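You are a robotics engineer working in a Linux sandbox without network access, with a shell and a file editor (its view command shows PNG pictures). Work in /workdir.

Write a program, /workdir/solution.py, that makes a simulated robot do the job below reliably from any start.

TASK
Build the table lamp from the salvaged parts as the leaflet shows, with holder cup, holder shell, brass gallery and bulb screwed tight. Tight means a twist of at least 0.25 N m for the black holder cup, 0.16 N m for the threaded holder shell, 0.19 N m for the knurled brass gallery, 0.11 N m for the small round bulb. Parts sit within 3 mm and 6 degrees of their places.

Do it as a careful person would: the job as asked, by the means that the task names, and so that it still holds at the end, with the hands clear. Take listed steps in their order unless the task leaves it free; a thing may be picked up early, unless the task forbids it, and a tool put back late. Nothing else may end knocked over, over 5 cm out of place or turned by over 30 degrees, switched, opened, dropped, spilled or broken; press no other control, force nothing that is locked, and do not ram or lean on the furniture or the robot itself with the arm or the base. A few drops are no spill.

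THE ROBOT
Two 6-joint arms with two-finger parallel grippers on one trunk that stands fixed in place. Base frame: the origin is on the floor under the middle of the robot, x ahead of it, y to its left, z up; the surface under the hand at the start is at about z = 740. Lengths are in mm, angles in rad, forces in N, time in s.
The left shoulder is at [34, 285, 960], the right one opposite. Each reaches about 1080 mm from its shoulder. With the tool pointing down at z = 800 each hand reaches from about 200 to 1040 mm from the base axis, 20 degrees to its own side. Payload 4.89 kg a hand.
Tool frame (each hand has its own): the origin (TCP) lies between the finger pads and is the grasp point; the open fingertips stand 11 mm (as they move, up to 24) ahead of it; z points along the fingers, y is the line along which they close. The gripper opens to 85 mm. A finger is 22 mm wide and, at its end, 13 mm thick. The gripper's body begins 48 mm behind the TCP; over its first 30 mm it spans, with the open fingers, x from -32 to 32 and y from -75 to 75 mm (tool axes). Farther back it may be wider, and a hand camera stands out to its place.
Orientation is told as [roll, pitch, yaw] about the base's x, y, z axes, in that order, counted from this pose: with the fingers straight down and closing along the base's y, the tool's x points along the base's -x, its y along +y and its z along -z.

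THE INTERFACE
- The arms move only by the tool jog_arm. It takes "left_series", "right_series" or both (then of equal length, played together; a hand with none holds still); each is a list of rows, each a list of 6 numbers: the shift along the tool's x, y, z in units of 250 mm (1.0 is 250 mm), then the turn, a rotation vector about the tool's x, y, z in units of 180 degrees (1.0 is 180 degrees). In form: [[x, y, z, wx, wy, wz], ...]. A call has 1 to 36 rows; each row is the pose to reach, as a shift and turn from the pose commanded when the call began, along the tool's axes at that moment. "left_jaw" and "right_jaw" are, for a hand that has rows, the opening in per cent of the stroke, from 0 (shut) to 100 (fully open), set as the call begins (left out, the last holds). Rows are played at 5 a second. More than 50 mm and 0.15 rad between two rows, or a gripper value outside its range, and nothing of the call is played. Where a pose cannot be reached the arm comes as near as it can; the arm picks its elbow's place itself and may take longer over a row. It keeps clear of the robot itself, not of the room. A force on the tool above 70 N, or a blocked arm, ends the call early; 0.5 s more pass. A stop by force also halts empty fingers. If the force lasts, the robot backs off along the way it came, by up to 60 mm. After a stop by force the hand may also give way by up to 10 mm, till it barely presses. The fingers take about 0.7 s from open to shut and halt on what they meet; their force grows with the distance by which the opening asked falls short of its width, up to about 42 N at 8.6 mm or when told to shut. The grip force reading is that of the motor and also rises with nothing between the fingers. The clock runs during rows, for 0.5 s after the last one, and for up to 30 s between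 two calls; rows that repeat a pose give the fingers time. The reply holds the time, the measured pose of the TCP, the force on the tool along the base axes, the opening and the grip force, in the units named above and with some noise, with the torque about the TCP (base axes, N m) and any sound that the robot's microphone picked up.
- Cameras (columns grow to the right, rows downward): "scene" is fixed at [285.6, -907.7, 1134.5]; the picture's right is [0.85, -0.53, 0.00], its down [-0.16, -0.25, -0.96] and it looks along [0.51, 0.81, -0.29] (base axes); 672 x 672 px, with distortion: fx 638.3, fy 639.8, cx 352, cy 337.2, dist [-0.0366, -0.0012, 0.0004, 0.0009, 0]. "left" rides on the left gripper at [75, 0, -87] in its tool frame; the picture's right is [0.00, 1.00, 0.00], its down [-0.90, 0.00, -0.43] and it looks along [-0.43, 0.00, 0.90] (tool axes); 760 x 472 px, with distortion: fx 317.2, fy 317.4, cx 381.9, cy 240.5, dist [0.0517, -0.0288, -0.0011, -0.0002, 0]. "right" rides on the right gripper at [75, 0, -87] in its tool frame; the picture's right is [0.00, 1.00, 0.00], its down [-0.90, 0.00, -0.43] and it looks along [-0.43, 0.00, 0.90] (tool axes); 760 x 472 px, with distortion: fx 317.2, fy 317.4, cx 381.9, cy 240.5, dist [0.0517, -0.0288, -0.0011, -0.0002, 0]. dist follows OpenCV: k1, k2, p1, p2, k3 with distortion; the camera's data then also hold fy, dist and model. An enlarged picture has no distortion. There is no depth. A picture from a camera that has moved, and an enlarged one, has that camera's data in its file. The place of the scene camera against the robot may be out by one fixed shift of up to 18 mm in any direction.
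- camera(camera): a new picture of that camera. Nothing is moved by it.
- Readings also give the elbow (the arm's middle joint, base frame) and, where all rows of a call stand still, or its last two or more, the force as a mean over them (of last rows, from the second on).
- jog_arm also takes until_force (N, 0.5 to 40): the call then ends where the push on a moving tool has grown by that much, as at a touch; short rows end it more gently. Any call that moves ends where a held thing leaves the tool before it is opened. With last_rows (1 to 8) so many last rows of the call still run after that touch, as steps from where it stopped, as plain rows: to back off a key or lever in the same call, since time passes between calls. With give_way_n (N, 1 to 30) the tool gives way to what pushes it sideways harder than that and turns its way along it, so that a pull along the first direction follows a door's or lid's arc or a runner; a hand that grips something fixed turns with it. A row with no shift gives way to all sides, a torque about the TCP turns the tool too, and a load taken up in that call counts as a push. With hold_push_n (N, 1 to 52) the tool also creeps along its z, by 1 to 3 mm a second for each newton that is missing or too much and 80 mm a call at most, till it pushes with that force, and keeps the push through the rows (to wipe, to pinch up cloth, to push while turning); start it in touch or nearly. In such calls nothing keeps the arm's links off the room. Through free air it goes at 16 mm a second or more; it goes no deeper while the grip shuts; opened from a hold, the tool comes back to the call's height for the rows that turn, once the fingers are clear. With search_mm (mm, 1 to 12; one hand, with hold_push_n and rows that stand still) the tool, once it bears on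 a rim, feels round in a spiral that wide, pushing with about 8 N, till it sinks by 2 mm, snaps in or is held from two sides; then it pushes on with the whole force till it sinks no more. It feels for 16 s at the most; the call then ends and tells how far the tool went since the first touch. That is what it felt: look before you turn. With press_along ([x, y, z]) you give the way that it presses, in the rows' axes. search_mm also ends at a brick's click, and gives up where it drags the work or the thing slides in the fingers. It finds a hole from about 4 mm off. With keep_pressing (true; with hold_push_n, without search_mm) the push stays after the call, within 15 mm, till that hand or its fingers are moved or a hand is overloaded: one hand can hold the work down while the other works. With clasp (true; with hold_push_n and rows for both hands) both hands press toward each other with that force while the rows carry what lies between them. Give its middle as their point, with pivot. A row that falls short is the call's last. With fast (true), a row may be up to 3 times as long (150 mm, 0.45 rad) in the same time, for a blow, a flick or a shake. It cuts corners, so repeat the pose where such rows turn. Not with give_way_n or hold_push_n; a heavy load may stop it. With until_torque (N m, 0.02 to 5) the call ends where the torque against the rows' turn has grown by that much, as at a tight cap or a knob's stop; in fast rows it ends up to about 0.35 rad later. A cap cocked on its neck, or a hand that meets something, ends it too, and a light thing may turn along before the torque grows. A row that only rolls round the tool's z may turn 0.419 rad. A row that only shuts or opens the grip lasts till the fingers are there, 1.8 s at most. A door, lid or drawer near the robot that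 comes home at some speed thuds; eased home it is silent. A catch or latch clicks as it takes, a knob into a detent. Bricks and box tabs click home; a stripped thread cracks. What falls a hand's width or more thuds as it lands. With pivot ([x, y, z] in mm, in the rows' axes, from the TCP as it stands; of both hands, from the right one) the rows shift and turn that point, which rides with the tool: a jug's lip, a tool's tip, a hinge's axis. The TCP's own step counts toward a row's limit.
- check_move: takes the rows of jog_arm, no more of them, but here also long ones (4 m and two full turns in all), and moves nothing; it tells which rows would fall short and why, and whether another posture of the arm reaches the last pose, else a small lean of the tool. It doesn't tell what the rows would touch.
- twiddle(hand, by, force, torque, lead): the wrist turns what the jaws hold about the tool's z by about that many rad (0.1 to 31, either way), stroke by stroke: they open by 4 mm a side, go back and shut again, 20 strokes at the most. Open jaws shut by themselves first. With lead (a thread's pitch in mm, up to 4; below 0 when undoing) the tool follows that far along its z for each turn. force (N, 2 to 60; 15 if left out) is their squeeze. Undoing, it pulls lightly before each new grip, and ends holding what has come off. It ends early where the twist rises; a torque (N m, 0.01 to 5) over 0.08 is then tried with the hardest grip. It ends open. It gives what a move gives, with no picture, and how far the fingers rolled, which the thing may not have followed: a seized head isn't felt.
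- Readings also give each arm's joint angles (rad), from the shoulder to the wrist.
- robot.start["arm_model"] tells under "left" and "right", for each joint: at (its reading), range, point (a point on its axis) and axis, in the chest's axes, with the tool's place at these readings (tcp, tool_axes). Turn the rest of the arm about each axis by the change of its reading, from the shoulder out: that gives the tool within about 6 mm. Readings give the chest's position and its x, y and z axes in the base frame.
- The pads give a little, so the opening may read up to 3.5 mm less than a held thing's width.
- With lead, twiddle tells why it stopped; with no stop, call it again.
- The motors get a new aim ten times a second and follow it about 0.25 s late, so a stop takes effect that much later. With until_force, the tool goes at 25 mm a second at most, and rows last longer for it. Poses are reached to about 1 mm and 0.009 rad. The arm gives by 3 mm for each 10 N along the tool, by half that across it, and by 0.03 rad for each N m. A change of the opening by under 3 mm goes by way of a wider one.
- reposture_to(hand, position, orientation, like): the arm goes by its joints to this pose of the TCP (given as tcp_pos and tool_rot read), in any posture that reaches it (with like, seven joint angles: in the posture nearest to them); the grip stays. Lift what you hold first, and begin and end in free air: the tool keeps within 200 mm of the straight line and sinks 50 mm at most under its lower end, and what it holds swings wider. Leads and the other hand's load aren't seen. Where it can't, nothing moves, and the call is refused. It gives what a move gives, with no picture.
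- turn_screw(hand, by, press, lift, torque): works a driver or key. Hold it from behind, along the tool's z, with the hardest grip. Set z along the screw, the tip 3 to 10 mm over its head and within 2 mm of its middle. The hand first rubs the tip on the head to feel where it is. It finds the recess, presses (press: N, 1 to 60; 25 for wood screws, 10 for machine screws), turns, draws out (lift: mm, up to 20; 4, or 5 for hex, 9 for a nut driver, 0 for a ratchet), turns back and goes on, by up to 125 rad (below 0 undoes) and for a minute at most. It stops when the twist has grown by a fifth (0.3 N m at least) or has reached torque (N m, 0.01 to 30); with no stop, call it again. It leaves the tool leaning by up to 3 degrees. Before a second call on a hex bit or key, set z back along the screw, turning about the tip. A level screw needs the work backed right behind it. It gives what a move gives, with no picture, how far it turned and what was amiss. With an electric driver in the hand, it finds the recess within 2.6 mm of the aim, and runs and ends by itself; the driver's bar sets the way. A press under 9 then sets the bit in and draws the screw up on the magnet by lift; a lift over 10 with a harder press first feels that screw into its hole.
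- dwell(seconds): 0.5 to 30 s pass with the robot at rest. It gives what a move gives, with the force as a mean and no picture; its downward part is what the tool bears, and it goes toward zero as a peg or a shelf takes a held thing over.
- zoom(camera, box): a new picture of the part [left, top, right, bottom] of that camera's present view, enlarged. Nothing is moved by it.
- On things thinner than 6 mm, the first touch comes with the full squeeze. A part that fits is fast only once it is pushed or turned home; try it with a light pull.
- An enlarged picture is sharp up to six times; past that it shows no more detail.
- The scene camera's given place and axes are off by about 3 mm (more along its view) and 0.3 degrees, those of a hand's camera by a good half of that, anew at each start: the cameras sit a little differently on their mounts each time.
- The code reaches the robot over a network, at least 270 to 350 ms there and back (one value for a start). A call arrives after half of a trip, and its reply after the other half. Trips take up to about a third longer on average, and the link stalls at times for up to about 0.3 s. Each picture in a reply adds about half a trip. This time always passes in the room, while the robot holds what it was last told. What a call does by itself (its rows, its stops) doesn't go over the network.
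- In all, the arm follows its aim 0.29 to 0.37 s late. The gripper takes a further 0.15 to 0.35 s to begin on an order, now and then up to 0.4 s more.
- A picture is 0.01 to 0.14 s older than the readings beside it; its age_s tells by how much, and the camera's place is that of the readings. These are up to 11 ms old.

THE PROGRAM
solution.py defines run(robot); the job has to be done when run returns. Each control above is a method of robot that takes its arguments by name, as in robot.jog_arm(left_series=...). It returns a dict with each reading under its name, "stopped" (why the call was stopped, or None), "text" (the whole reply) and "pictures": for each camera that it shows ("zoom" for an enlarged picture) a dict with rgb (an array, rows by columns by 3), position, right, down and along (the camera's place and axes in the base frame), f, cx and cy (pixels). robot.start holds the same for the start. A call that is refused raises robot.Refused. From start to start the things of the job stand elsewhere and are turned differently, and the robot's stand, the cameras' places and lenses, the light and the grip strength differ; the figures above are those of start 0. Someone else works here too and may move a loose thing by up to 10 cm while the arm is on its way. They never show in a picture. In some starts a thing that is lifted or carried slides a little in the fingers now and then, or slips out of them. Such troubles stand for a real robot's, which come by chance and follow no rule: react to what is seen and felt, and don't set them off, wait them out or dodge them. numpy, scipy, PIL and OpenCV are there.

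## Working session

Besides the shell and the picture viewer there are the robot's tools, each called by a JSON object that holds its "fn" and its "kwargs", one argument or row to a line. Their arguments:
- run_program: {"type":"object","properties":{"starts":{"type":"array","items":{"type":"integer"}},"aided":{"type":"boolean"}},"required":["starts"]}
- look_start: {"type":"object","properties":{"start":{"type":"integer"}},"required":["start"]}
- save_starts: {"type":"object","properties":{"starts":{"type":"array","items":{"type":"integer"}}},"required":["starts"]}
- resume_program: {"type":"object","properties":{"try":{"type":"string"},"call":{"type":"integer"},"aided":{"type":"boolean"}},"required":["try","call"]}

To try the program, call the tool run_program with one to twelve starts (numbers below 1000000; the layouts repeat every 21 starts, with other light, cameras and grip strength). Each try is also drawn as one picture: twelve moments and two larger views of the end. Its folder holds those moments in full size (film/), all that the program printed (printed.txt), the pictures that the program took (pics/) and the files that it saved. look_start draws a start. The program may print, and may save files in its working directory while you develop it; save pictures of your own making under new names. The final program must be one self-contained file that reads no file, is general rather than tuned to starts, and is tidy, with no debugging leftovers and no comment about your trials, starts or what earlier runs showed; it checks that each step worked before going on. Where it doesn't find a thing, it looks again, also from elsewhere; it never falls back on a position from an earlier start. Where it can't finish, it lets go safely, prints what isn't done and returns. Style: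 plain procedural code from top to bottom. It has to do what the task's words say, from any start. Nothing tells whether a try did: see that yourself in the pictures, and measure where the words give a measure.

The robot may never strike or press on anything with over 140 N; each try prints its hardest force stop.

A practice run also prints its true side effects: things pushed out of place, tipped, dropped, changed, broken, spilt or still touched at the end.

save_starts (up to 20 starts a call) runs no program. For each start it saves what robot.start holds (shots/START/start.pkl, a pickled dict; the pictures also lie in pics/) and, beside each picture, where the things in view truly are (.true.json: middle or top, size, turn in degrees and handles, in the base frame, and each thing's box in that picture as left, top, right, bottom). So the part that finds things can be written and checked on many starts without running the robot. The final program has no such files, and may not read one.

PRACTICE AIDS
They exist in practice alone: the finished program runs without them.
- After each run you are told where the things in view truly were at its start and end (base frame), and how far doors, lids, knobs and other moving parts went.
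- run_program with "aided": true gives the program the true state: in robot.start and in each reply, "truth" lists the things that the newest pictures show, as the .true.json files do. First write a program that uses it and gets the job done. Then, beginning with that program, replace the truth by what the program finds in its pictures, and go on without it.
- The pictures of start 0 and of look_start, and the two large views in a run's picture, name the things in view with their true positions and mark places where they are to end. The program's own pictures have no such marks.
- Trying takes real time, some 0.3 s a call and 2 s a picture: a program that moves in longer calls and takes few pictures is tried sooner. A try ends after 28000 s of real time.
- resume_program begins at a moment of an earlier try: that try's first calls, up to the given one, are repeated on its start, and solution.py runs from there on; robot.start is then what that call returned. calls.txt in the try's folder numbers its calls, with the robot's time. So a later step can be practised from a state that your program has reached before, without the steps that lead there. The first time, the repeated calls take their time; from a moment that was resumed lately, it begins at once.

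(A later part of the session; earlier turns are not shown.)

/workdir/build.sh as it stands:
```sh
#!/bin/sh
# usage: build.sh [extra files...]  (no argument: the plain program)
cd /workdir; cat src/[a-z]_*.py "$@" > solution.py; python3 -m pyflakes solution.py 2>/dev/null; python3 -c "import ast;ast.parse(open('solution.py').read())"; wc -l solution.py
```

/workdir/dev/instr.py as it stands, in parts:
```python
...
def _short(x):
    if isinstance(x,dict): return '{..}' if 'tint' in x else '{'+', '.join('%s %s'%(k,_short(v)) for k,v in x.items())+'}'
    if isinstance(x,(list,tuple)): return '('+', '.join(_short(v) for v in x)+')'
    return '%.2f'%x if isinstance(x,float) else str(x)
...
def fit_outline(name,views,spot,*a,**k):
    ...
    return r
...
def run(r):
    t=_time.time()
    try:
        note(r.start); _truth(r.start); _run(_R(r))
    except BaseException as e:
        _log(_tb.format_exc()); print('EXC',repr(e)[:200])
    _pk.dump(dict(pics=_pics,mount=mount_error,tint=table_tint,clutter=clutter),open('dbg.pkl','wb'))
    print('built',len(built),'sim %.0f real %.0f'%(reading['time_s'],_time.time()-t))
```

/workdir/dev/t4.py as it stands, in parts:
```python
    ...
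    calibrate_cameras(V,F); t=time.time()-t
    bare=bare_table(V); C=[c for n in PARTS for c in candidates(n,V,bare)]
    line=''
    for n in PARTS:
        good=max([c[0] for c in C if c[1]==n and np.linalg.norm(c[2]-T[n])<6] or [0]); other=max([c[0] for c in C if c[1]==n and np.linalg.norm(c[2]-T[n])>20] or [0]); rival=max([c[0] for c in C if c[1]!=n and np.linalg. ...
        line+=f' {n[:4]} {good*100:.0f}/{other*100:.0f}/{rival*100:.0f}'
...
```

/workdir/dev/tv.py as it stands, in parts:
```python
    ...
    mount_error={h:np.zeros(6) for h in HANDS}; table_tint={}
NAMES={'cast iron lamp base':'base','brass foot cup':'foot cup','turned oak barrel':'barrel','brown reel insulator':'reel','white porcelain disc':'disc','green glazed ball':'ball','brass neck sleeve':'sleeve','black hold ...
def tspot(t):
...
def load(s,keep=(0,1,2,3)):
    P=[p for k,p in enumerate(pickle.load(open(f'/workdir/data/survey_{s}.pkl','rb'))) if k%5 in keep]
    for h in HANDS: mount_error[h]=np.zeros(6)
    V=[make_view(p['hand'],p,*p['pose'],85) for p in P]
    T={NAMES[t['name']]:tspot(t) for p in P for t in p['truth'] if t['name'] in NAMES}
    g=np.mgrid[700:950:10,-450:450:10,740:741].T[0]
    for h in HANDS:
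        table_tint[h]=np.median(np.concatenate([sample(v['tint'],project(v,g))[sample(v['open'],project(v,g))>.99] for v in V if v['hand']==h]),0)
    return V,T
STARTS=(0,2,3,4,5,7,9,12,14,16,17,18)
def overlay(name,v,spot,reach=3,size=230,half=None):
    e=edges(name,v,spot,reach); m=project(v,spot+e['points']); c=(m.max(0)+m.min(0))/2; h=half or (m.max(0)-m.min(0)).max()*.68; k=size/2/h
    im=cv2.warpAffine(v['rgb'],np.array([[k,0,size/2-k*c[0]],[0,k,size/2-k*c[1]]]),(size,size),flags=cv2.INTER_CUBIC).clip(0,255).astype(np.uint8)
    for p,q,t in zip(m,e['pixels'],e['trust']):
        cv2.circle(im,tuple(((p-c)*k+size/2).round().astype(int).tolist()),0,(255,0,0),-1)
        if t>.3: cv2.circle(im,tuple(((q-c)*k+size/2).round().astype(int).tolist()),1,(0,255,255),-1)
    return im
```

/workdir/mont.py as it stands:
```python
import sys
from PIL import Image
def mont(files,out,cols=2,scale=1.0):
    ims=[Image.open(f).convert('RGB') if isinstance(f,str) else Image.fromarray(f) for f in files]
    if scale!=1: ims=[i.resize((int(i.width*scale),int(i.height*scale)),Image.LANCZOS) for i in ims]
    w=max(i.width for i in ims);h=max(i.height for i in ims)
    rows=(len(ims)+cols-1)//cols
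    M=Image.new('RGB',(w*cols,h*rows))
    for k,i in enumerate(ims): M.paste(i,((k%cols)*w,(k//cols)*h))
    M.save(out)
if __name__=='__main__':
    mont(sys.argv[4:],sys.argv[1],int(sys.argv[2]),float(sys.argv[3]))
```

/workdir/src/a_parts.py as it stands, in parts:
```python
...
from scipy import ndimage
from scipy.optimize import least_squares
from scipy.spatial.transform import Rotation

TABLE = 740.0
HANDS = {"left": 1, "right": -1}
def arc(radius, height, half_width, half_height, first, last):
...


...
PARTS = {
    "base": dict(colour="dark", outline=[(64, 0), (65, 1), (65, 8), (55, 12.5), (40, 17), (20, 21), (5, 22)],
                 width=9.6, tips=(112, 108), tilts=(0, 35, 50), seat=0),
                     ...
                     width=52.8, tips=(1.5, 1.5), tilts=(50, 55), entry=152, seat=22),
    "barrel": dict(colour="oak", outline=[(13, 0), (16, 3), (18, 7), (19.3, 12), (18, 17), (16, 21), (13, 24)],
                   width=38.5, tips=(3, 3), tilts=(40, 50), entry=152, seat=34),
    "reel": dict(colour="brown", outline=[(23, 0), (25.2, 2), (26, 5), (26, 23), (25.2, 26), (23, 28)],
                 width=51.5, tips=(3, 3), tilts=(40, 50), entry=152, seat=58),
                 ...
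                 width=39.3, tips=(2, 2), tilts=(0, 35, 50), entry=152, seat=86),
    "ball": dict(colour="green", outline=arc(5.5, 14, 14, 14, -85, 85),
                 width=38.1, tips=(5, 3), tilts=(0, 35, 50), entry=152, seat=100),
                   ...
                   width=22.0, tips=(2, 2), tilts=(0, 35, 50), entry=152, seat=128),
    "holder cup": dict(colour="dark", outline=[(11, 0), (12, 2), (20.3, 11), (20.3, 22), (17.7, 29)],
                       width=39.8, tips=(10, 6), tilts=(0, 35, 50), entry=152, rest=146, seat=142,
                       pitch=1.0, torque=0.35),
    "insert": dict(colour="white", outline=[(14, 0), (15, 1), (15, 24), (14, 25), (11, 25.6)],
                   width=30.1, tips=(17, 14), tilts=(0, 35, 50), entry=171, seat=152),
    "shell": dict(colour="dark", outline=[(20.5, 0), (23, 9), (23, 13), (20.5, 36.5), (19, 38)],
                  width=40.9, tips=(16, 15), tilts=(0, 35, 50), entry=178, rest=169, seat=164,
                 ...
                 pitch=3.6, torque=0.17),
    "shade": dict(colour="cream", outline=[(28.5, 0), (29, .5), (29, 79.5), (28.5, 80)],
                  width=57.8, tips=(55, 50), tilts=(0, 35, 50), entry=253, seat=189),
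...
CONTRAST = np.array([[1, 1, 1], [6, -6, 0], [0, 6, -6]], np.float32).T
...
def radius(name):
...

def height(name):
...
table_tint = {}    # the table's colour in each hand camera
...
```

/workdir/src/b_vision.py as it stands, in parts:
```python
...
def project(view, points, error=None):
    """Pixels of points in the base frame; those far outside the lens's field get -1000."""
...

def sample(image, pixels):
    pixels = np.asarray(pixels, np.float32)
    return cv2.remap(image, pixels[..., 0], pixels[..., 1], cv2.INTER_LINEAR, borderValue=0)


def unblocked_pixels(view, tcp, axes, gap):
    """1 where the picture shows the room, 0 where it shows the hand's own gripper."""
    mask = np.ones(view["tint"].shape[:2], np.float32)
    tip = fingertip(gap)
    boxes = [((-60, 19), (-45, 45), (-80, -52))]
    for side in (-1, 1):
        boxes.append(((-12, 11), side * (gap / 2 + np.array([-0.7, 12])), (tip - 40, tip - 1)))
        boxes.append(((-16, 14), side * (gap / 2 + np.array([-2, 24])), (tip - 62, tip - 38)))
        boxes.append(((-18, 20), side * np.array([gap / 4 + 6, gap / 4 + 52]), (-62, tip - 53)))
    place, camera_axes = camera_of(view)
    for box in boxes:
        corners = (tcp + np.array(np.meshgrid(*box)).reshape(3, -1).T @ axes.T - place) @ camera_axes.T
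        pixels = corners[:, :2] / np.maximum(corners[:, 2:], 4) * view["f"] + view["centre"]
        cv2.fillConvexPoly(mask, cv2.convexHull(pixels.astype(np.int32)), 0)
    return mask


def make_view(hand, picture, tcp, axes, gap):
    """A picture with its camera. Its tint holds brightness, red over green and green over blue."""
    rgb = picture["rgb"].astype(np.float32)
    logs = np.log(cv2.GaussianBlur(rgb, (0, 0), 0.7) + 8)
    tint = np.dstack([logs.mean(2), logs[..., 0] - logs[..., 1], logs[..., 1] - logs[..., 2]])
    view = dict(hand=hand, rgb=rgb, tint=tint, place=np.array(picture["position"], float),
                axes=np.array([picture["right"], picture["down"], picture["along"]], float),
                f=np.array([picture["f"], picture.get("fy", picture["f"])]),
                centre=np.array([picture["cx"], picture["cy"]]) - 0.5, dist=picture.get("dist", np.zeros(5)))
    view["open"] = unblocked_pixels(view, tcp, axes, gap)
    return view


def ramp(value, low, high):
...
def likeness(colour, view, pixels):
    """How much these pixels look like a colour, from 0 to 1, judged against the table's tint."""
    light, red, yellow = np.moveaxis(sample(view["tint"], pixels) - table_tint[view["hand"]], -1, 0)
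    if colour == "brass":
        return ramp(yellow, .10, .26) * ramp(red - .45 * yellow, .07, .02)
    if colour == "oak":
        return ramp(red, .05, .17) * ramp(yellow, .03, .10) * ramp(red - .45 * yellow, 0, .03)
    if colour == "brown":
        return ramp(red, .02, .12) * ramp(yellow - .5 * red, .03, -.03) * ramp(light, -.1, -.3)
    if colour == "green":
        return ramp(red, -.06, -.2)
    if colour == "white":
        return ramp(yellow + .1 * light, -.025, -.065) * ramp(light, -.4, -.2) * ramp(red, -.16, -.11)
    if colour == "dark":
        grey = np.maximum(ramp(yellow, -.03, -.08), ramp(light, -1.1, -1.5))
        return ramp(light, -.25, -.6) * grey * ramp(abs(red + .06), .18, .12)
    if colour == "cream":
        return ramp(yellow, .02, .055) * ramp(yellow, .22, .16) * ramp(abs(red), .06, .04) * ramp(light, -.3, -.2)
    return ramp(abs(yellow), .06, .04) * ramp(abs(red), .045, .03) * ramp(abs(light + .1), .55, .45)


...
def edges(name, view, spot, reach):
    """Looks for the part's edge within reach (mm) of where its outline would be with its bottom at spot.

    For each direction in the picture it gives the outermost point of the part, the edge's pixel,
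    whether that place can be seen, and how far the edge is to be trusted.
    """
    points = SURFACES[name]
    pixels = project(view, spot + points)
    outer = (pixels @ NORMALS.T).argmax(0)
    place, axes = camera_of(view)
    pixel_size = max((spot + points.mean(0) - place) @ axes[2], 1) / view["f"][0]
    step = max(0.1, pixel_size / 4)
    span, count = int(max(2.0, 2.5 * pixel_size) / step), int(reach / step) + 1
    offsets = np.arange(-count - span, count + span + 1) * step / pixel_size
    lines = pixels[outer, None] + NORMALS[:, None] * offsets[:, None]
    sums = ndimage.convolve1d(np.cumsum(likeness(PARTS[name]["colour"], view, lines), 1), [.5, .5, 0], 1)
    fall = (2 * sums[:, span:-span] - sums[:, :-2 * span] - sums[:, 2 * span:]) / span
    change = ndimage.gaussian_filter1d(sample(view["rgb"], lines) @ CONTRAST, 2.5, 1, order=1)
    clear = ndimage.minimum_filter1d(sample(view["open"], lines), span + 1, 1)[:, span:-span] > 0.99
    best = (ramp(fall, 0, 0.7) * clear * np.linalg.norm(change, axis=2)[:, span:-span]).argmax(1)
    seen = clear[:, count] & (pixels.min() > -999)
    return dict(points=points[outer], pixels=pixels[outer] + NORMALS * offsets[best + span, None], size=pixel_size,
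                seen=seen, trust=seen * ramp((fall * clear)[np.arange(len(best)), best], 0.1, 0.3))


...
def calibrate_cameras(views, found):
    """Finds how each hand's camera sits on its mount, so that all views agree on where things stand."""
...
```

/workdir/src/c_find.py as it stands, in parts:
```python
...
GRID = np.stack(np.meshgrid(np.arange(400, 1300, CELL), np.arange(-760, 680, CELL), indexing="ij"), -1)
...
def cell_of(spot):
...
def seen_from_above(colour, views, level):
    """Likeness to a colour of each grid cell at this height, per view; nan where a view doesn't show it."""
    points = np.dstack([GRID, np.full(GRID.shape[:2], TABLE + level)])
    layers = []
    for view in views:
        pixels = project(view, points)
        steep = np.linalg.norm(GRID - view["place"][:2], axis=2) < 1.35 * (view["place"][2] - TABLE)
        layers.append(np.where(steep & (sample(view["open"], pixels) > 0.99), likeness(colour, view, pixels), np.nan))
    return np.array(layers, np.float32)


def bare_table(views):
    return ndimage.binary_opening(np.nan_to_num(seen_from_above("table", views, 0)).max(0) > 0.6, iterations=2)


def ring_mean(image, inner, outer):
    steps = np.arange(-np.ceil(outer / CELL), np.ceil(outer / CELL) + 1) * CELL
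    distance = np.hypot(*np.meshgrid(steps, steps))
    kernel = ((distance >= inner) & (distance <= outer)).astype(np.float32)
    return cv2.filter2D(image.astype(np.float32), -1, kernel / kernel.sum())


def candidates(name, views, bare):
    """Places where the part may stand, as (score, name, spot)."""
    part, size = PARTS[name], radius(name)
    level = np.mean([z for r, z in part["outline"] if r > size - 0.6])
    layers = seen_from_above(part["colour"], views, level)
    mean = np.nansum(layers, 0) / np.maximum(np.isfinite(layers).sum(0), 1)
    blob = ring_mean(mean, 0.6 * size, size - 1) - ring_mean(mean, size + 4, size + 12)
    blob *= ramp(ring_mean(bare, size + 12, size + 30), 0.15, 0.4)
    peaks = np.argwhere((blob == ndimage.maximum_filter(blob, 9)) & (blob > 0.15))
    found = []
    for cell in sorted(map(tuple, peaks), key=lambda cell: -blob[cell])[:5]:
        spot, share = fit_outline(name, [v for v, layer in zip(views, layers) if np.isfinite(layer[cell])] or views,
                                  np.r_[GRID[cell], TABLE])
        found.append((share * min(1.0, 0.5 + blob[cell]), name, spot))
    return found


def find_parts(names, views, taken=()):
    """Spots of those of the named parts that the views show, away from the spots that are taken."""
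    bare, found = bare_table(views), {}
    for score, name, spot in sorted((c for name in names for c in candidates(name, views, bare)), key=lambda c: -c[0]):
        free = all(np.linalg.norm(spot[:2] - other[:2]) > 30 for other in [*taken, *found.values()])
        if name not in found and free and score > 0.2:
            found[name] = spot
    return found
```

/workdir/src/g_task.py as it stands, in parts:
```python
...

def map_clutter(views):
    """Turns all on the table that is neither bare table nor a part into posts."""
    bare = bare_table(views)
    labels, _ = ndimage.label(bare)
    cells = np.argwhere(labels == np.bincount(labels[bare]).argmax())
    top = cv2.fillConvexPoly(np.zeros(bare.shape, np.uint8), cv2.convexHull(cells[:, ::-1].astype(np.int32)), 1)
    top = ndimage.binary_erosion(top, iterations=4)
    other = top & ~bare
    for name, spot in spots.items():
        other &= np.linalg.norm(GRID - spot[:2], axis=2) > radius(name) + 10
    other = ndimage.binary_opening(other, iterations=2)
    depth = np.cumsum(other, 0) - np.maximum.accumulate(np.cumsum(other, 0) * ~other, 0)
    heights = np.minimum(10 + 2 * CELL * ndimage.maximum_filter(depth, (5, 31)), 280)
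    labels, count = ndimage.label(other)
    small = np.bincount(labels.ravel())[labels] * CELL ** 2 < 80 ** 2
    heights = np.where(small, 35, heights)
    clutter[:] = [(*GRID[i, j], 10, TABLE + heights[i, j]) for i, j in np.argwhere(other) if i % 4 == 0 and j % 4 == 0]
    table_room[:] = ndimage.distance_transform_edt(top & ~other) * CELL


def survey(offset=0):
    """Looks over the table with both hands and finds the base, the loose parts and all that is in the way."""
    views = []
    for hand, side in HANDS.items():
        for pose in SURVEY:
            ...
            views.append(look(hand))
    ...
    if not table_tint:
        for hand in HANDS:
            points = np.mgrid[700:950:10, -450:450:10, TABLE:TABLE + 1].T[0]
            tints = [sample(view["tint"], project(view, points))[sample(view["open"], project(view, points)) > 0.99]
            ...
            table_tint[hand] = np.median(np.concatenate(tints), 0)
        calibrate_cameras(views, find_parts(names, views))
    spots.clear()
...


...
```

```bash
cd /workdir && python3 - <<'E'
s=open('src/a_parts.py').read()
s=s.replace("[(64, 0), (65, 1), (65, 8), (55, 12.5)","[(63.3, 0), (65, 4), (65, 8), (55, 13)")
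s=s.replace("[(13, 0), (16, 3), (18, 7), (19.3, 12), (18, 17), (16, 21), (13, 24)]","[(14.5, 0), (17.3, 4), (19, 10), (19, 14), (17.6, 20), (14.7, 24)]")
s=s.replace("[(23, 0), (25.2, 2), (26, 5), (26, 23), (25.2, 26), (23, 28)]","[(22.5, 0), (24.6, 2), (25.3, 5), (25.3, 23), (24.6, 26), (22.5, 28)]")
s=s.replace("arc(5.5, 14, 14, 14, -85, 85)","arc(5.5, 14, 13.3, 13.3, -85, 85)")
s=s.replace("[(11, 0), (12, 2), (20.3, 11), (20.3, 22), (17.7, 29)]","[(11, 0), (19.5, 13), (19.7, 21), (17.2, 28)]")
s=s.replace('''"insert": dict(colour="white", outline=[(14, 0), (15, 1), (15, 24), (14, 25), (11, 25.6)]''','''"insert": dict(colour="porcelain", outline=[(14, 0), (15, 1), (15, 25), (14, 26)]''')
s=s.replace("[(20.5, 0), (23, 9), (23, 13), (20.5, 36.5), (19, 38)]","[(19.5, 0), (22.3, 10), (22.3, 13), (20, 36.5), (18.5, 38)]")
s=s.replace("[(28.5, 0), (29, .5), (29, 79.5), (28.5, 80)]","[(28.7, 0), (28.5, 79)]")
open('src/a_parts.py','w').write(s)
s=open('src/b_vision.py').read()
s=s.replace('''    if colour == "white":
        return ramp(yellow + .1 * light, -.025, -.065) * ramp(light, -.4, -.2) * ramp(red, -.16, -.11)
''','''    if colour in ("white", "porcelain"):
        white = ramp(yellow + .1 * light, -.025, -.065) * ramp(light, -.4, -.2) * ramp(red, -.16, -.11)
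        contacts = ramp(yellow + .3 * light, .05, .1) * ramp(yellow, .4, .3) * ramp(red - .45 * yellow, .05, .02)
        return white if colour == "white" else np.maximum(white, 0.6 * contacts)
''')
open('src/b_vision.py','w').write(s)
s=open('src/c_find.py').read()
s=s.replace("level = np.mean([z for r, z in part[\"outline\"] if r > size - 0.6])","level = max(z for r, z in part[\"outline\"] if r > size - 0.6)")
s=s.replace("(blob > 0.15))","(blob > 0.1))").replace("[:5]:","[:6]:")
open('src/c_find.py','w').write(s)
s=open('dev/t4.py').read()
s=s.replace("c[1]==n and np.linalg.norm(c[2]-T[n])>20]","c[1]==n and min(np.linalg.norm(c[2]-x) for x in T.values())>30]")
open('dev/t4.py','w').write(s)
E
cd dev && python3 t4.py
```

```text
0 6.6s ['sleeve', 'insert']  base 83/11/0 foot 90/19/37 barr 89/27/0 reel 93/17/0 disc 81/26/0 ball 93/48/0 slee 88/52/6 hold 80/22/21 inse 0/44/0 shel 93/17/25 gall 80/18/53 bulb 87/39/0 shad 70/12/0
2 8.9s ['insert']  base 80/6/0 foot 81/21/38 barr 98/34/0 reel 95/13/0 disc 84/34/41 ball 92/32/0 slee 84/46/7 hold 75/15/20 inse 0/37/0 shel 88/11/26 gall 77/21/54 bulb 86/33/0 shad 63/7/0
3 8.6s ['insert']  base 84/7/0 foot 85/20/30 barr 97/23/0 reel 95/9/0 disc 86/49/0 ball 94/37/0 slee 86/51/7 hold 81/26/17 inse 0/43/0 shel 94/14/25 gall 77/21/38 bulb 88/29/0 shad 47/2/0
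4 9.0s ['insert']  base 87/11/0 foot 84/3/33 barr 90/25/0 reel 94/0/0 disc 84/34/46 ball 96/27/0 slee 89/3/7 hold 79/17/17 inse 0/24/0 shel 97/10/27 gall 87/4/41 bulb 89/26/0 shad 69/0/0
5 7.8s ['insert']  base 85/7/0 foot 86/3/34 barr 92/31/0 reel 93/0/14 disc 74/33/27 ball 92/31/0 slee 64/4/6 hold 75/20/17 inse 0/29/0 shel 93/32/23 gall 82/3/49 bulb 85/31/18 shad 63/0/0
7 8.6s ['insert']  base 86/10/0 foot 82/9/37 barr 89/28/0 reel 96/0/0 disc 89/30/52 ball 77/16/0 slee 85/0/7 hold 74/23/21 inse 0/39/0 shel 77/13/30 gall 85/8/45 bulb 85/27/0 shad 75/6/0
9 9.9s ['insert']  base 84/8/0 foot 82/3/29 barr 90/25/0 reel 95/9/0 disc 72/31/26 ball 94/19/0 slee 85/3/7 hold 82/21/11 inse 0/46/0 shel 76/13/29 gall 84/3/45 bulb 86/34/14 shad 64/0/0
12 7.3s ['insert']  base 86/6/0 foot 87/4/35 barr 96/25/0 reel 95/0/14 disc 91/35/42 ball 97/32/0 slee 87/8/7 hold 84/20/17 inse 0/33/30 shel 96/23/26 gall 85/7/46 bulb 86/44/0 shad 74/7/0
14 7.0s []  base 87/7/0 foot 83/4/33 barr 92/26/0 reel 87/0/0 disc 90/25/0 ball 96/25/0 slee 88/8/8 hold 79/20/15 inse 58/31/0 shel 94/10/22 gall 82/5/52 bulb 89/33/0 shad 74/10/0
16 5.2s ['disc', 'insert', 'shade']  base 84/13/0 foot 88/22/36 barr 98/23/0 reel 92/13/0 disc 69/40/39 ball 94/27/0 slee 89/36/8 hold 83/31/13 inse 0/44/0 shel 87/16/23 gall 72/18/48 bulb 82/45/0 shad 0/16/0
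17 6.2s ['insert']  base 83/8/0 foot 81/22/36 barr 91/22/0 reel 89/19/0 disc 76/41/43 ball 95/33/0 slee 80/47/7 hold 53/15/19 inse 0/32/0 shel 84/11/30 gall 81/18/47 bulb 73/46/0 shad 65/7/0
18 6.2s []  base 85/14/0 foot 82/14/29 barr 96/28/0 reel 97/20/0 disc 81/50/46 ball 91/38/0 slee 88/46/6 hold 83/24/17 inse 48/27/0 shel 92/12/31 gall 77/20/49 bulb 64/40/0 shad 73/12/0
```

```bash
cd /workdir && cat > dev/t8.py <<'E'
from tv import *
ims=[]
for s,n in ((0,'insert'),(16,'shade'),(9,'insert')):
    V,T=load(s); calibrate_cameras(V,T); bare=bare_table(V); size=radius(n); level=height(n)-1
    layers = seen_from_above(PARTS[n]["colour"], V, level); mean = np.nansum(layers, 0) / np.maximum(np.isfinite(layers).sum(0), 1)
    blob = ring_mean(mean, 0.6 * size, size - 1) - ring_mean(mean, size + 4, size + 12)
    print(n,blob[cell_of(T[n])],np.isfinite(layers).sum(0)[cell_of(T[n])],ring_mean(bare, size + 12, size + 30)[cell_of(T[n])])
    for im in (np.dstack([mean,bare*.5,np.isfinite(layers).sum(0)/8]),np.dstack([blob*2]*3)):
        im=(im*255).clip(0,255).astype(np.uint8); cv2.circle(im,tuple(int(x) for x in cell_of(T[n])[::-1]),12,(255,255,0)); ims.append(im[::-1,::-1])
mont(ims,'/tmp/a.png',2,2)
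E
cd dev && python3 t8.py
```

```text
insert 0.22450513 4 1.0
shade 0.23563561 1 0.54022986
insert 0.3434174 8 1.0
```

View /tmp/a.png

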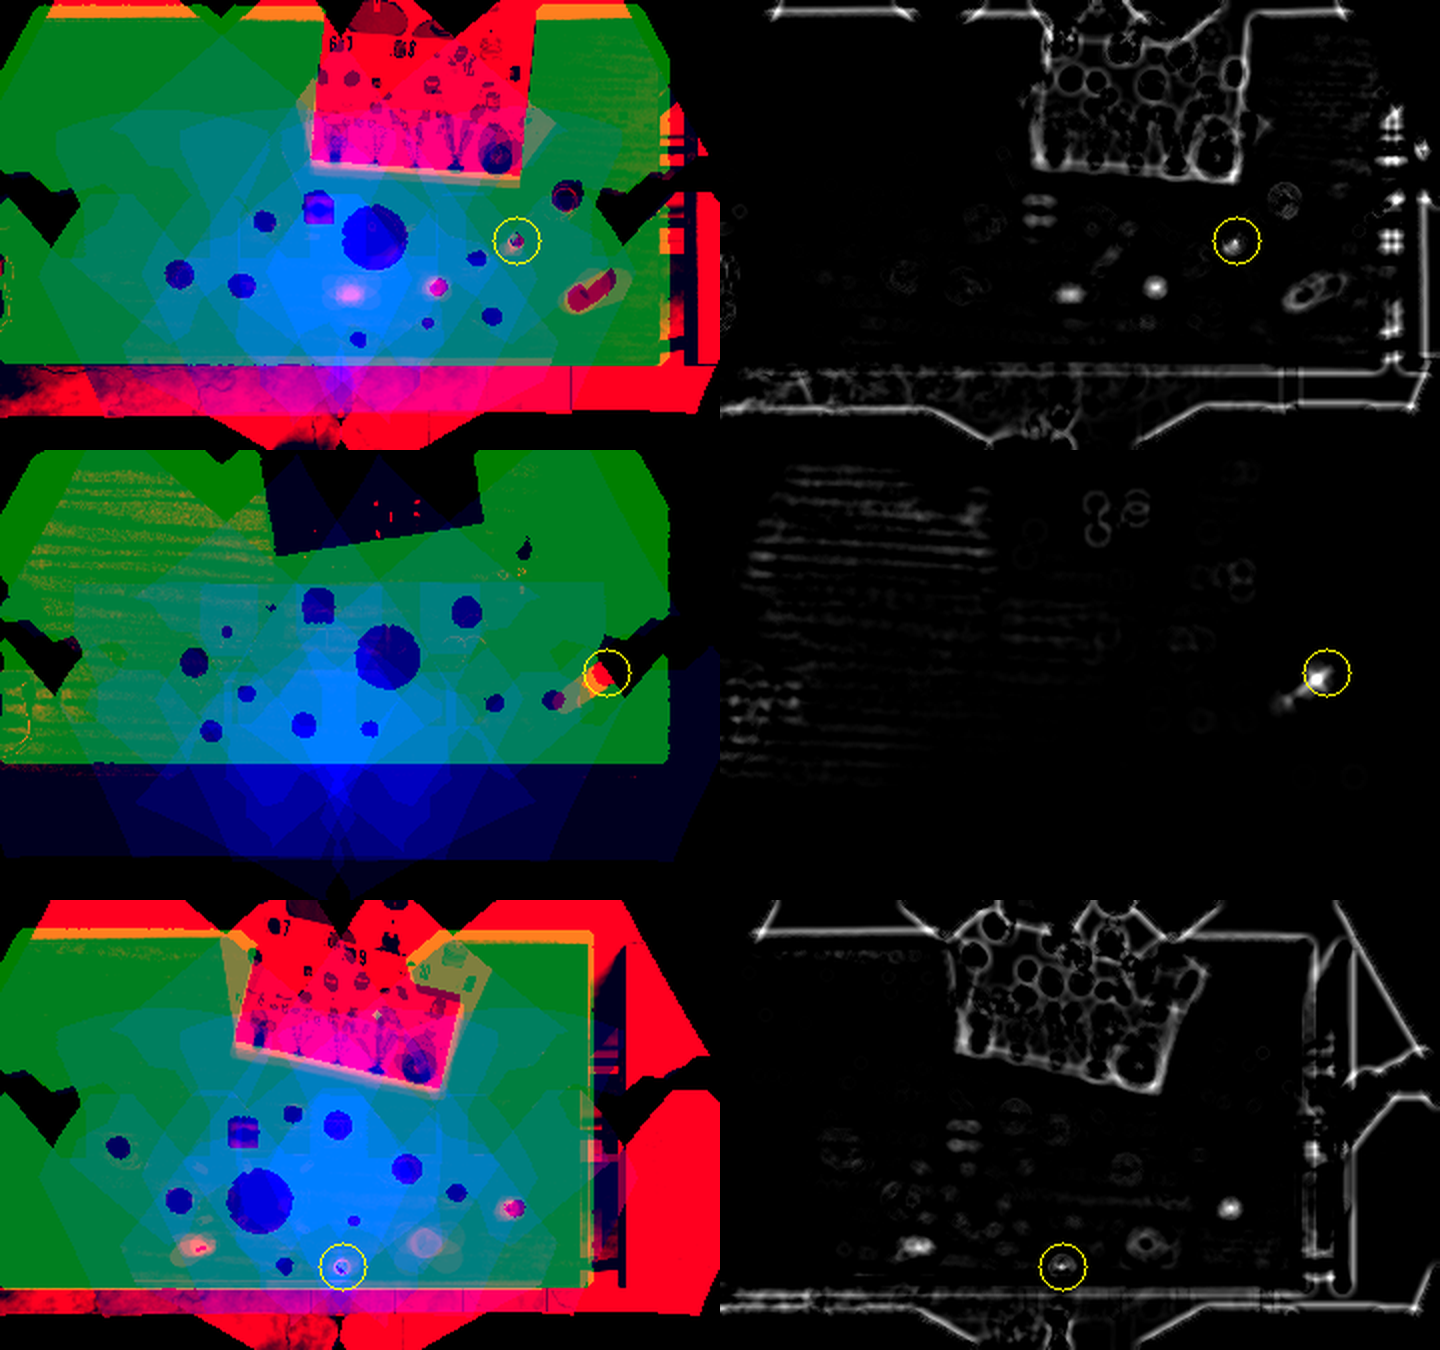

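```bash
cd /workdir && python3 - <<'E'
s=open('src/c_find.py').read()
a=s.index('def bare_table'); b=s.index('def ring_mean')
s=s[:a]+'''def table_top(views):
    """The grid cells that are seen to be bare table, and all cells of the table top that are in view."""
    layers = seen_from_above("table", views, 0)
    bare = ndimage.binary_opening(np.nan_to_num(layers).max(0) > 0.6, iterations=2)
    labels, _ = ndimage.label(bare)
    cells = np.argwhere(bare & (np.bincount(labels.ravel())[labels] > 600))
    top = np.zeros(bare.shape, np.uint8)
    if len(cells):
        cv2.fillConvexPoly(top, cv2.convexHull(cells[:, ::-1].astype(np.int32)), 1)
    return bare, (top > 0) & np.isfinite(layers).any(0)


'''+s[b:]
s=s.replace("def candidates(name, views, bare):","def candidates(name, views, bare, top):")
s=s.replace('''    blob *= ramp(ring_mean(bare, size + 12, size + 30), 0.15, 0.4)
''','''    around = ring_mean(bare, size + 12, size + 35) / np.maximum(ring_mean(top, size + 12, size + 35), 0.3)
    alone = ramp(around, 0.45, 0.75) * ndimage.binary_erosion(top, iterations=3)
    blob *= alone
''').replace("[:6]:","[:8]:").replace("share * min(1.0, 0.5 + blob[cell])","share * min(1.0, 0.6 + blob[cell]) * alone[cell]")
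s=s.replace("bare, found = bare_table(views), {}","table, found = table_top(views), {}").replace("candidates(name, views, bare))","candidates(name, views, *table))")
open('src/c_find.py','w').write(s)
s=open('src/g_task.py').read()
a=s.index("    bare = bare_table(views)"); b=s.index("    top = ndimage.binary_erosion")
s=s[:a]+"    bare, top = table_top(views)\n"+s[b:]
open('src/g_task.py','w').write(s)
s=open('dev/t4.py').read()
s=s.replace("bare=bare_table(V)","bare=table_top(V)").replace("candidates(n,V,bare)","candidates(n,V,*bare)")
open('dev/t4.py','w').write(s)
E
cd dev && python3 t4.py
```

```text
0 6.3s []  base 82/7/0 foot 90/22/37 barr 89/25/0 reel 93/0/0 disc 82/25/29 ball 93/16/0 slee 88/26/6 hold 80/10/21 inse 59/25/20 shel 93/8/25 gall 80/20/53 bulb 87/38/13 shad 70/12/0
2 6.0s ['disc', 'insert']  base 80/4/0 foot 82/23/38 barr 98/26/0 reel 94/5/0 disc 83/27/41 ball 92/19/0 slee 84/46/8 hold 74/12/20 inse 56/37/26 shel 88/8/26 gall 76/23/54 bulb 86/35/10 shad 64/8/0
3 6.4s ['insert']  base 84/6/0 foot 85/22/30 barr 97/26/0 reel 95/1/10 disc 86/26/47 ball 94/18/0 slee 86/51/9 hold 81/18/17 inse 58/20/25 shel 94/4/25 gall 77/23/38 bulb 88/39/10 shad 47/3/0
4 6.7s []  base 87/13/0 foot 84/5/34 barr 89/28/0 reel 94/0/0 disc 84/25/45 ball 96/13/0 slee 90/0/8 hold 79/11/17 inse 53/24/23 shel 97/10/27 gall 87/4/42 bulb 89/27/19 shad 70/0/0
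5 8.3s ['insert']  base 85/7/0 foot 86/3/34 barr 92/34/0 reel 93/0/16 disc 74/17/28 ball 92/14/0 slee 64/0/7 hold 75/12/17 inse 57/21/24 shel 93/6/23 gall 82/3/49 bulb 85/31/18 shad 63/0/0
7 8.6s []  base 86/7/0 foot 82/5/36 barr 89/27/0 reel 96/0/0 disc 90/17/52 ball 77/13/0 slee 84/3/8 hold 74/10/20 inse 45/27/22 shel 77/7/30 gall 85/9/45 bulb 85/24/21 shad 75/7/12
9 6.9s []  base 84/9/0 foot 82/4/29 barr 89/28/0 reel 95/10/0 disc 72/18/25 ball 95/10/0 slee 85/3/8 hold 82/14/11 inse 63/26/27 shel 76/8/29 gall 84/4/45 bulb 86/34/20 shad 64/0/0
12 6.1s []  base 87/8/0 foot 86/5/35 barr 97/28/0 reel 95/0/16 disc 90/17/43 ball 96/15/0 slee 86/3/8 hold 84/10/17 inse 68/22/30 shel 96/10/26 gall 84/8/47 bulb 86/43/16 shad 75/9/0
14 6.3s []  base 87/4/0 foot 83/5/33 barr 92/29/0 reel 87/0/0 disc 90/17/38 ball 96/13/6 slee 88/3/9 hold 79/12/15 inse 58/31/23 shel 94/10/22 gall 82/6/52 bulb 89/32/20 shad 74/12/0
16 5.7s ['insert', 'shade']  base 84/7/0 foot 87/24/36 barr 98/23/0 reel 92/12/0 disc 70/16/41 ball 94/17/0 slee 89/26/9 hold 83/8/13 inse 49/29/33 shel 87/0/23 gall 73/20/48 bulb 82/44/20 shad 0/17/20
17 6.4s []  base 82/7/0 foot 81/25/36 barr 92/22/0 reel 89/8/0 disc 76/15/44 ball 95/19/0 slee 80/26/8 hold 52/13/18 inse 50/26/19 shel 84/23/30 gall 81/20/46 bulb 73/46/11 shad 64/8/0
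18 7.4s []  base 85/8/0 foot 82/20/29 barr 96/25/0 reel 97/15/0 disc 81/57/46 ball 91/13/0 slee 88/38/7 hold 83/49/17 inse 48/51/26 shel 92/0/31 gall 77/18/49 bulb 64/41/13 shad 73/14/0
```

```bash
cd /workdir && cat > dev/t9.py <<'E'
from tv import *
ims=[]
for s in (18,2,3,17):
    V,T=load(s); F=dict(T); calibrate_cameras(V,F); tab=table_top(V)
    for n in ('disc','insert','sleeve','holder cup','bulb'):
        for sc,_,spot in candidates(n,V,*tab):
            if sc>.33 and min(np.linalg.norm(spot-x) for x in T.values())>30:
                vs=sorted(V,key=lambda v:-edges(n,v,spot,3)['trust'].sum()); print(s,n,round(sc,2),spot,[int(edges(n,v,spot,3)['seen'].sum()) for v in V]); ims.append(overlay(n,vs[0],spot,half=45))
mont(ims,'/tmp/a.png',6,1)
E
cd dev && python3 t9.py
```

```text
18 disc 0.57 [1134.   675.3  740. ] [0, 0, 0, 38, 0, 0, 0, 0]
18 insert 0.52 [ 834.32 -720.49  740.  ] [0, 0, 0, 0, 72, 0, 0, 0]
18 sleeve 0.38 [864.99 626.44 740.  ] [40, 72, 0, 0, 0, 0, 0, 0]
18 holder cup 0.5 [ 936.57 -722.4   740.  ] [0, 0, 0, 0, 22, 25, 0, 0]
18 bulb 0.41 [1106.56  644.54  740.  ] [0, 0, 0, 33, 0, 0, 0, 0]
2 insert 0.37 [1027.55  674.56  740.  ] [0, 13, 0, 72, 0, 0, 0, 0]
2 sleeve 0.45 [773.21 629.75 740.  ] [72, 40, 0, 0, 0, 0, 0, 0]
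2 bulb 0.35 [ 868.58 -693.62  740.  ] [0, 0, 0, 0, 55, 0, 0, 0]
2 bulb 0.34 [1263.77 -324.21  740.  ] [0, 0, 0, 0, 0, 0, 0, 41]
3 sleeve 0.52 [774.54 628.94 740.  ] [72, 44, 0, 0, 0, 0, 0, 0]
3 bulb 0.39 [1264.62 -323.92  740.  ] [0, 0, 0, 0, 0, 0, 0, 42]
17 bulb 0.43 [ 813.2  -647.57  740.  ] [0, 0, 0, 0, 72, 0, 0, 0]
17 bulb 0.46 [1062.14 -649.27  740.  ] [0, 0, 0, 0, 0, 0, 0, 41]
```

View /tmp/a.png

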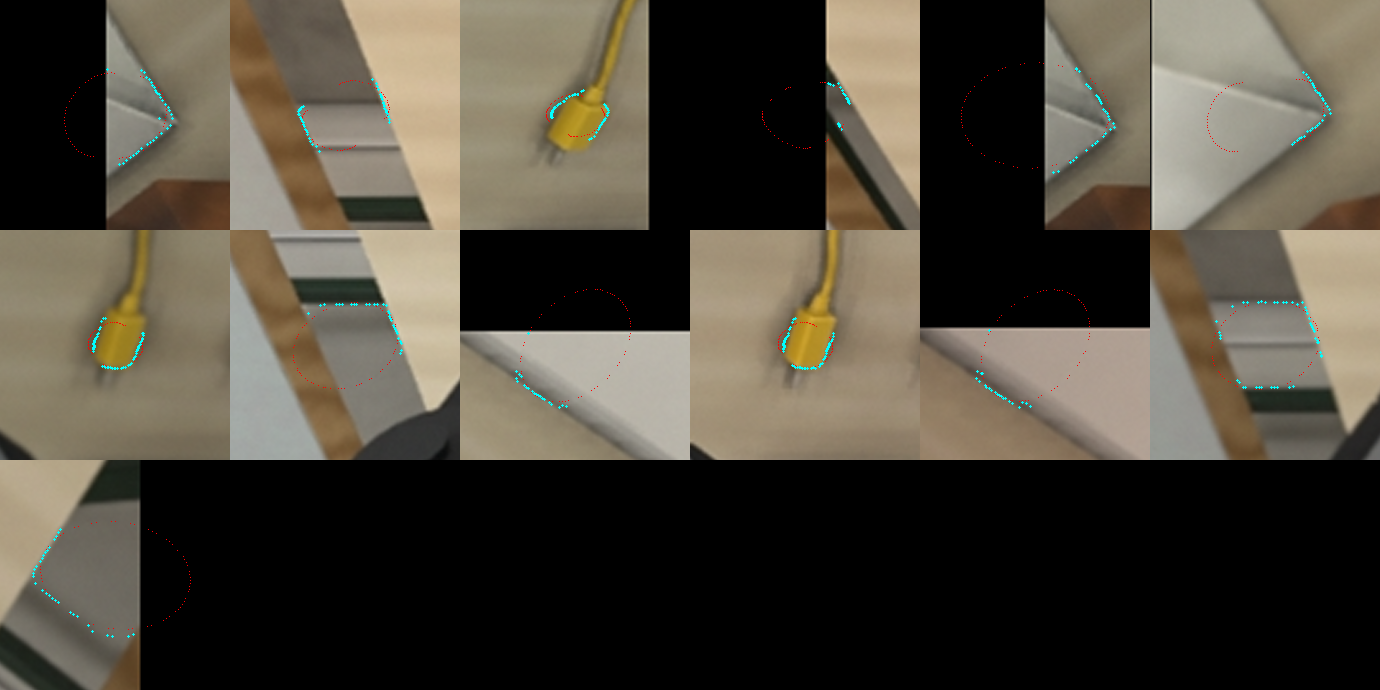

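```bash
cd /workdir && python3 - <<'E'
s=open('src/c_find.py').read()
s=s.replace("cells = np.argwhere(bare & (np.bincount(labels.ravel())[labels] > 600))","cells = np.argwhere(bare & (labels == np.bincount(labels[bare], minlength=1).argmax()))")
s=s.replace('''        spot, share = fit_outline(name, [v for v, layer in zip(views, layers) if np.isfinite(layer[cell])] or views,
                                  np.r_[GRID[cell], TABLE])
        found.append((share * min(1.0, 0.6 + blob[cell]) * alone[cell], name, spot))
''','''        showing = [view for view, layer in zip(views, layers) if np.isfinite(layer[cell])]
        if showing:
            spot, share = fit_outline(name, showing, np.r_[GRID[cell], TABLE])
            witnesses = min(len(showing) + 1.5, len(views) + 1.5, 4) / min(len(views) + 1.5, 4)
            found.append((share * min(1.0, 0.6 + blob[cell]) * alone[cell] * witnesses, name, spot))
''').replace('''(sample(view["open"], pixels) > 0.99)''','''in_sight(view, pixels)''')
s=s.replace("alone = ramp(around, 0.45, 0.75) * ndimage.binary_erosion(top, iterations=3)","alone = ramp(around, 0.45, 0.75) * ndimage.binary_erosion(top, iterations=3) * ramp(abs(GRID[..., 1]), 720, 570)")
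open('src/c_find.py','w').write(s)
s=open('src/b_vision.py').read()
a=s.index('def sample'); b=s.index('def unblocked_pixels')
s=s[:a]+'''def sample(image, pixels):
    pixels = np.asarray(pixels, np.float32)
    return cv2.remap(image, pixels[..., 0], pixels[..., 1], cv2.INTER_LINEAR, borderValue=0)


def colours(view, pixels):
    return sample(view["rgb"], pixels).astype(np.float32) / 64


def tints(view, pixels):
    """Brightness, red over green and green over blue, all as logarithms."""
    return np.log(colours(view, pixels) + 8) @ np.array([[1 / 3, 1, 0], [1 / 3, -1, 1], [1 / 3, 0, -1]], np.float32)


def in_sight(view, pixels):
    return sample(view["open"], pixels) == 255


'''+s[b:]
s=s.replace('''"""1 where the picture shows the room, 0 where it shows the hand's own gripper."""
    mask = np.ones(view["tint"].shape[:2], np.float32)''','''"""255 where the picture shows the room, 0 where it shows the hand's own gripper."""
    mask = np.full(view["rgb"].shape[:2], 255, np.uint8)''')
a=s.index('    """A picture with its camera.'); b=s.index('    view = dict(hand=hand')
s=s[:a]+'''    """A picture, slightly smoothed, with its camera."""
    rgb = cv2.GaussianBlur(picture["rgb"].astype(np.uint16) * 64, (0, 0), 0.6)
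'''+s[b:]
s=s.replace("rgb=rgb, tint=tint, place","rgb=rgb, place").replace('sample(view["tint"], pixels) - table_tint','tints(view, pixels) - table_tint')
s=s.replace('sample(view["rgb"], lines) @ CONTRAST, 2.5','colours(view, lines) @ CONTRAST, 2.0').replace('ndimage.minimum_filter1d(sample(view["open"], lines), span + 1, 1)[:, span:-span] > 0.99','ndimage.minimum_filter1d(in_sight(view, lines), span + 1, 1)[:, span:-span]')
open('src/b_vision.py','w').write(s)
s=open('src/g_task.py').read()
a=s.index('        for hand in HANDS:\n            points = np.mgrid'); b=s.index('        calibrate_cameras(views, find_parts')
s=s[:a]+"        learn_table_tint(views)\n        calibrate_cameras(views, find_parts(names, views))\n"+s[b:]
s=s.replace("def map_clutter(views):",'''def learn_table_tint(views):
    points = np.mgrid[720:950:10, -450:450:10, TABLE:TABLE + 1].T[0]
    for hand in HANDS:
        seen = [tints(view, project(view, points))[in_sight(view, project(view, points))]
                for view in views if view["hand"] == hand]
        table_tint[hand] = np.median(np.concatenate(seen), 0)


def map_clutter(views):''')
open('src/g_task.py','w').write(s)
s=open('src/a_parts.py').read()
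s=s.replace("from scipy.optimize import least_squares\n","")
open('src/a_parts.py','w').write(s)
s=open('dev/tv.py').read()
a=s.index("    g=np.mgrid[700"); b=s.index("    return V,T")
s=s[:a]+"    learn_table_tint(V)\n"+s[b:]
s=s.replace("cv2.warpAffine(v['rgb'],","cv2.warpAffine(v['rgb'].astype(np.float32)/64,")
open('dev/tv.py','w').write(s)
s=open('dev/instr.py').read()
s=s.replace("'tint' in x","'rgb' in x").replace("print('built',len(built),","import resource; print('MB',resource.getrusage(0).ru_maxrss//1024,'built',len(built),")
open('dev/instr.py','w').write(s)
E
cd dev && /usr/bin/time -v python3 t4.py 2>&1 | grep -E "^[0-9]|Maximum res|Error"; cd ..; ./build.sh dev/instr.py
```

```text
953 solution.py
```

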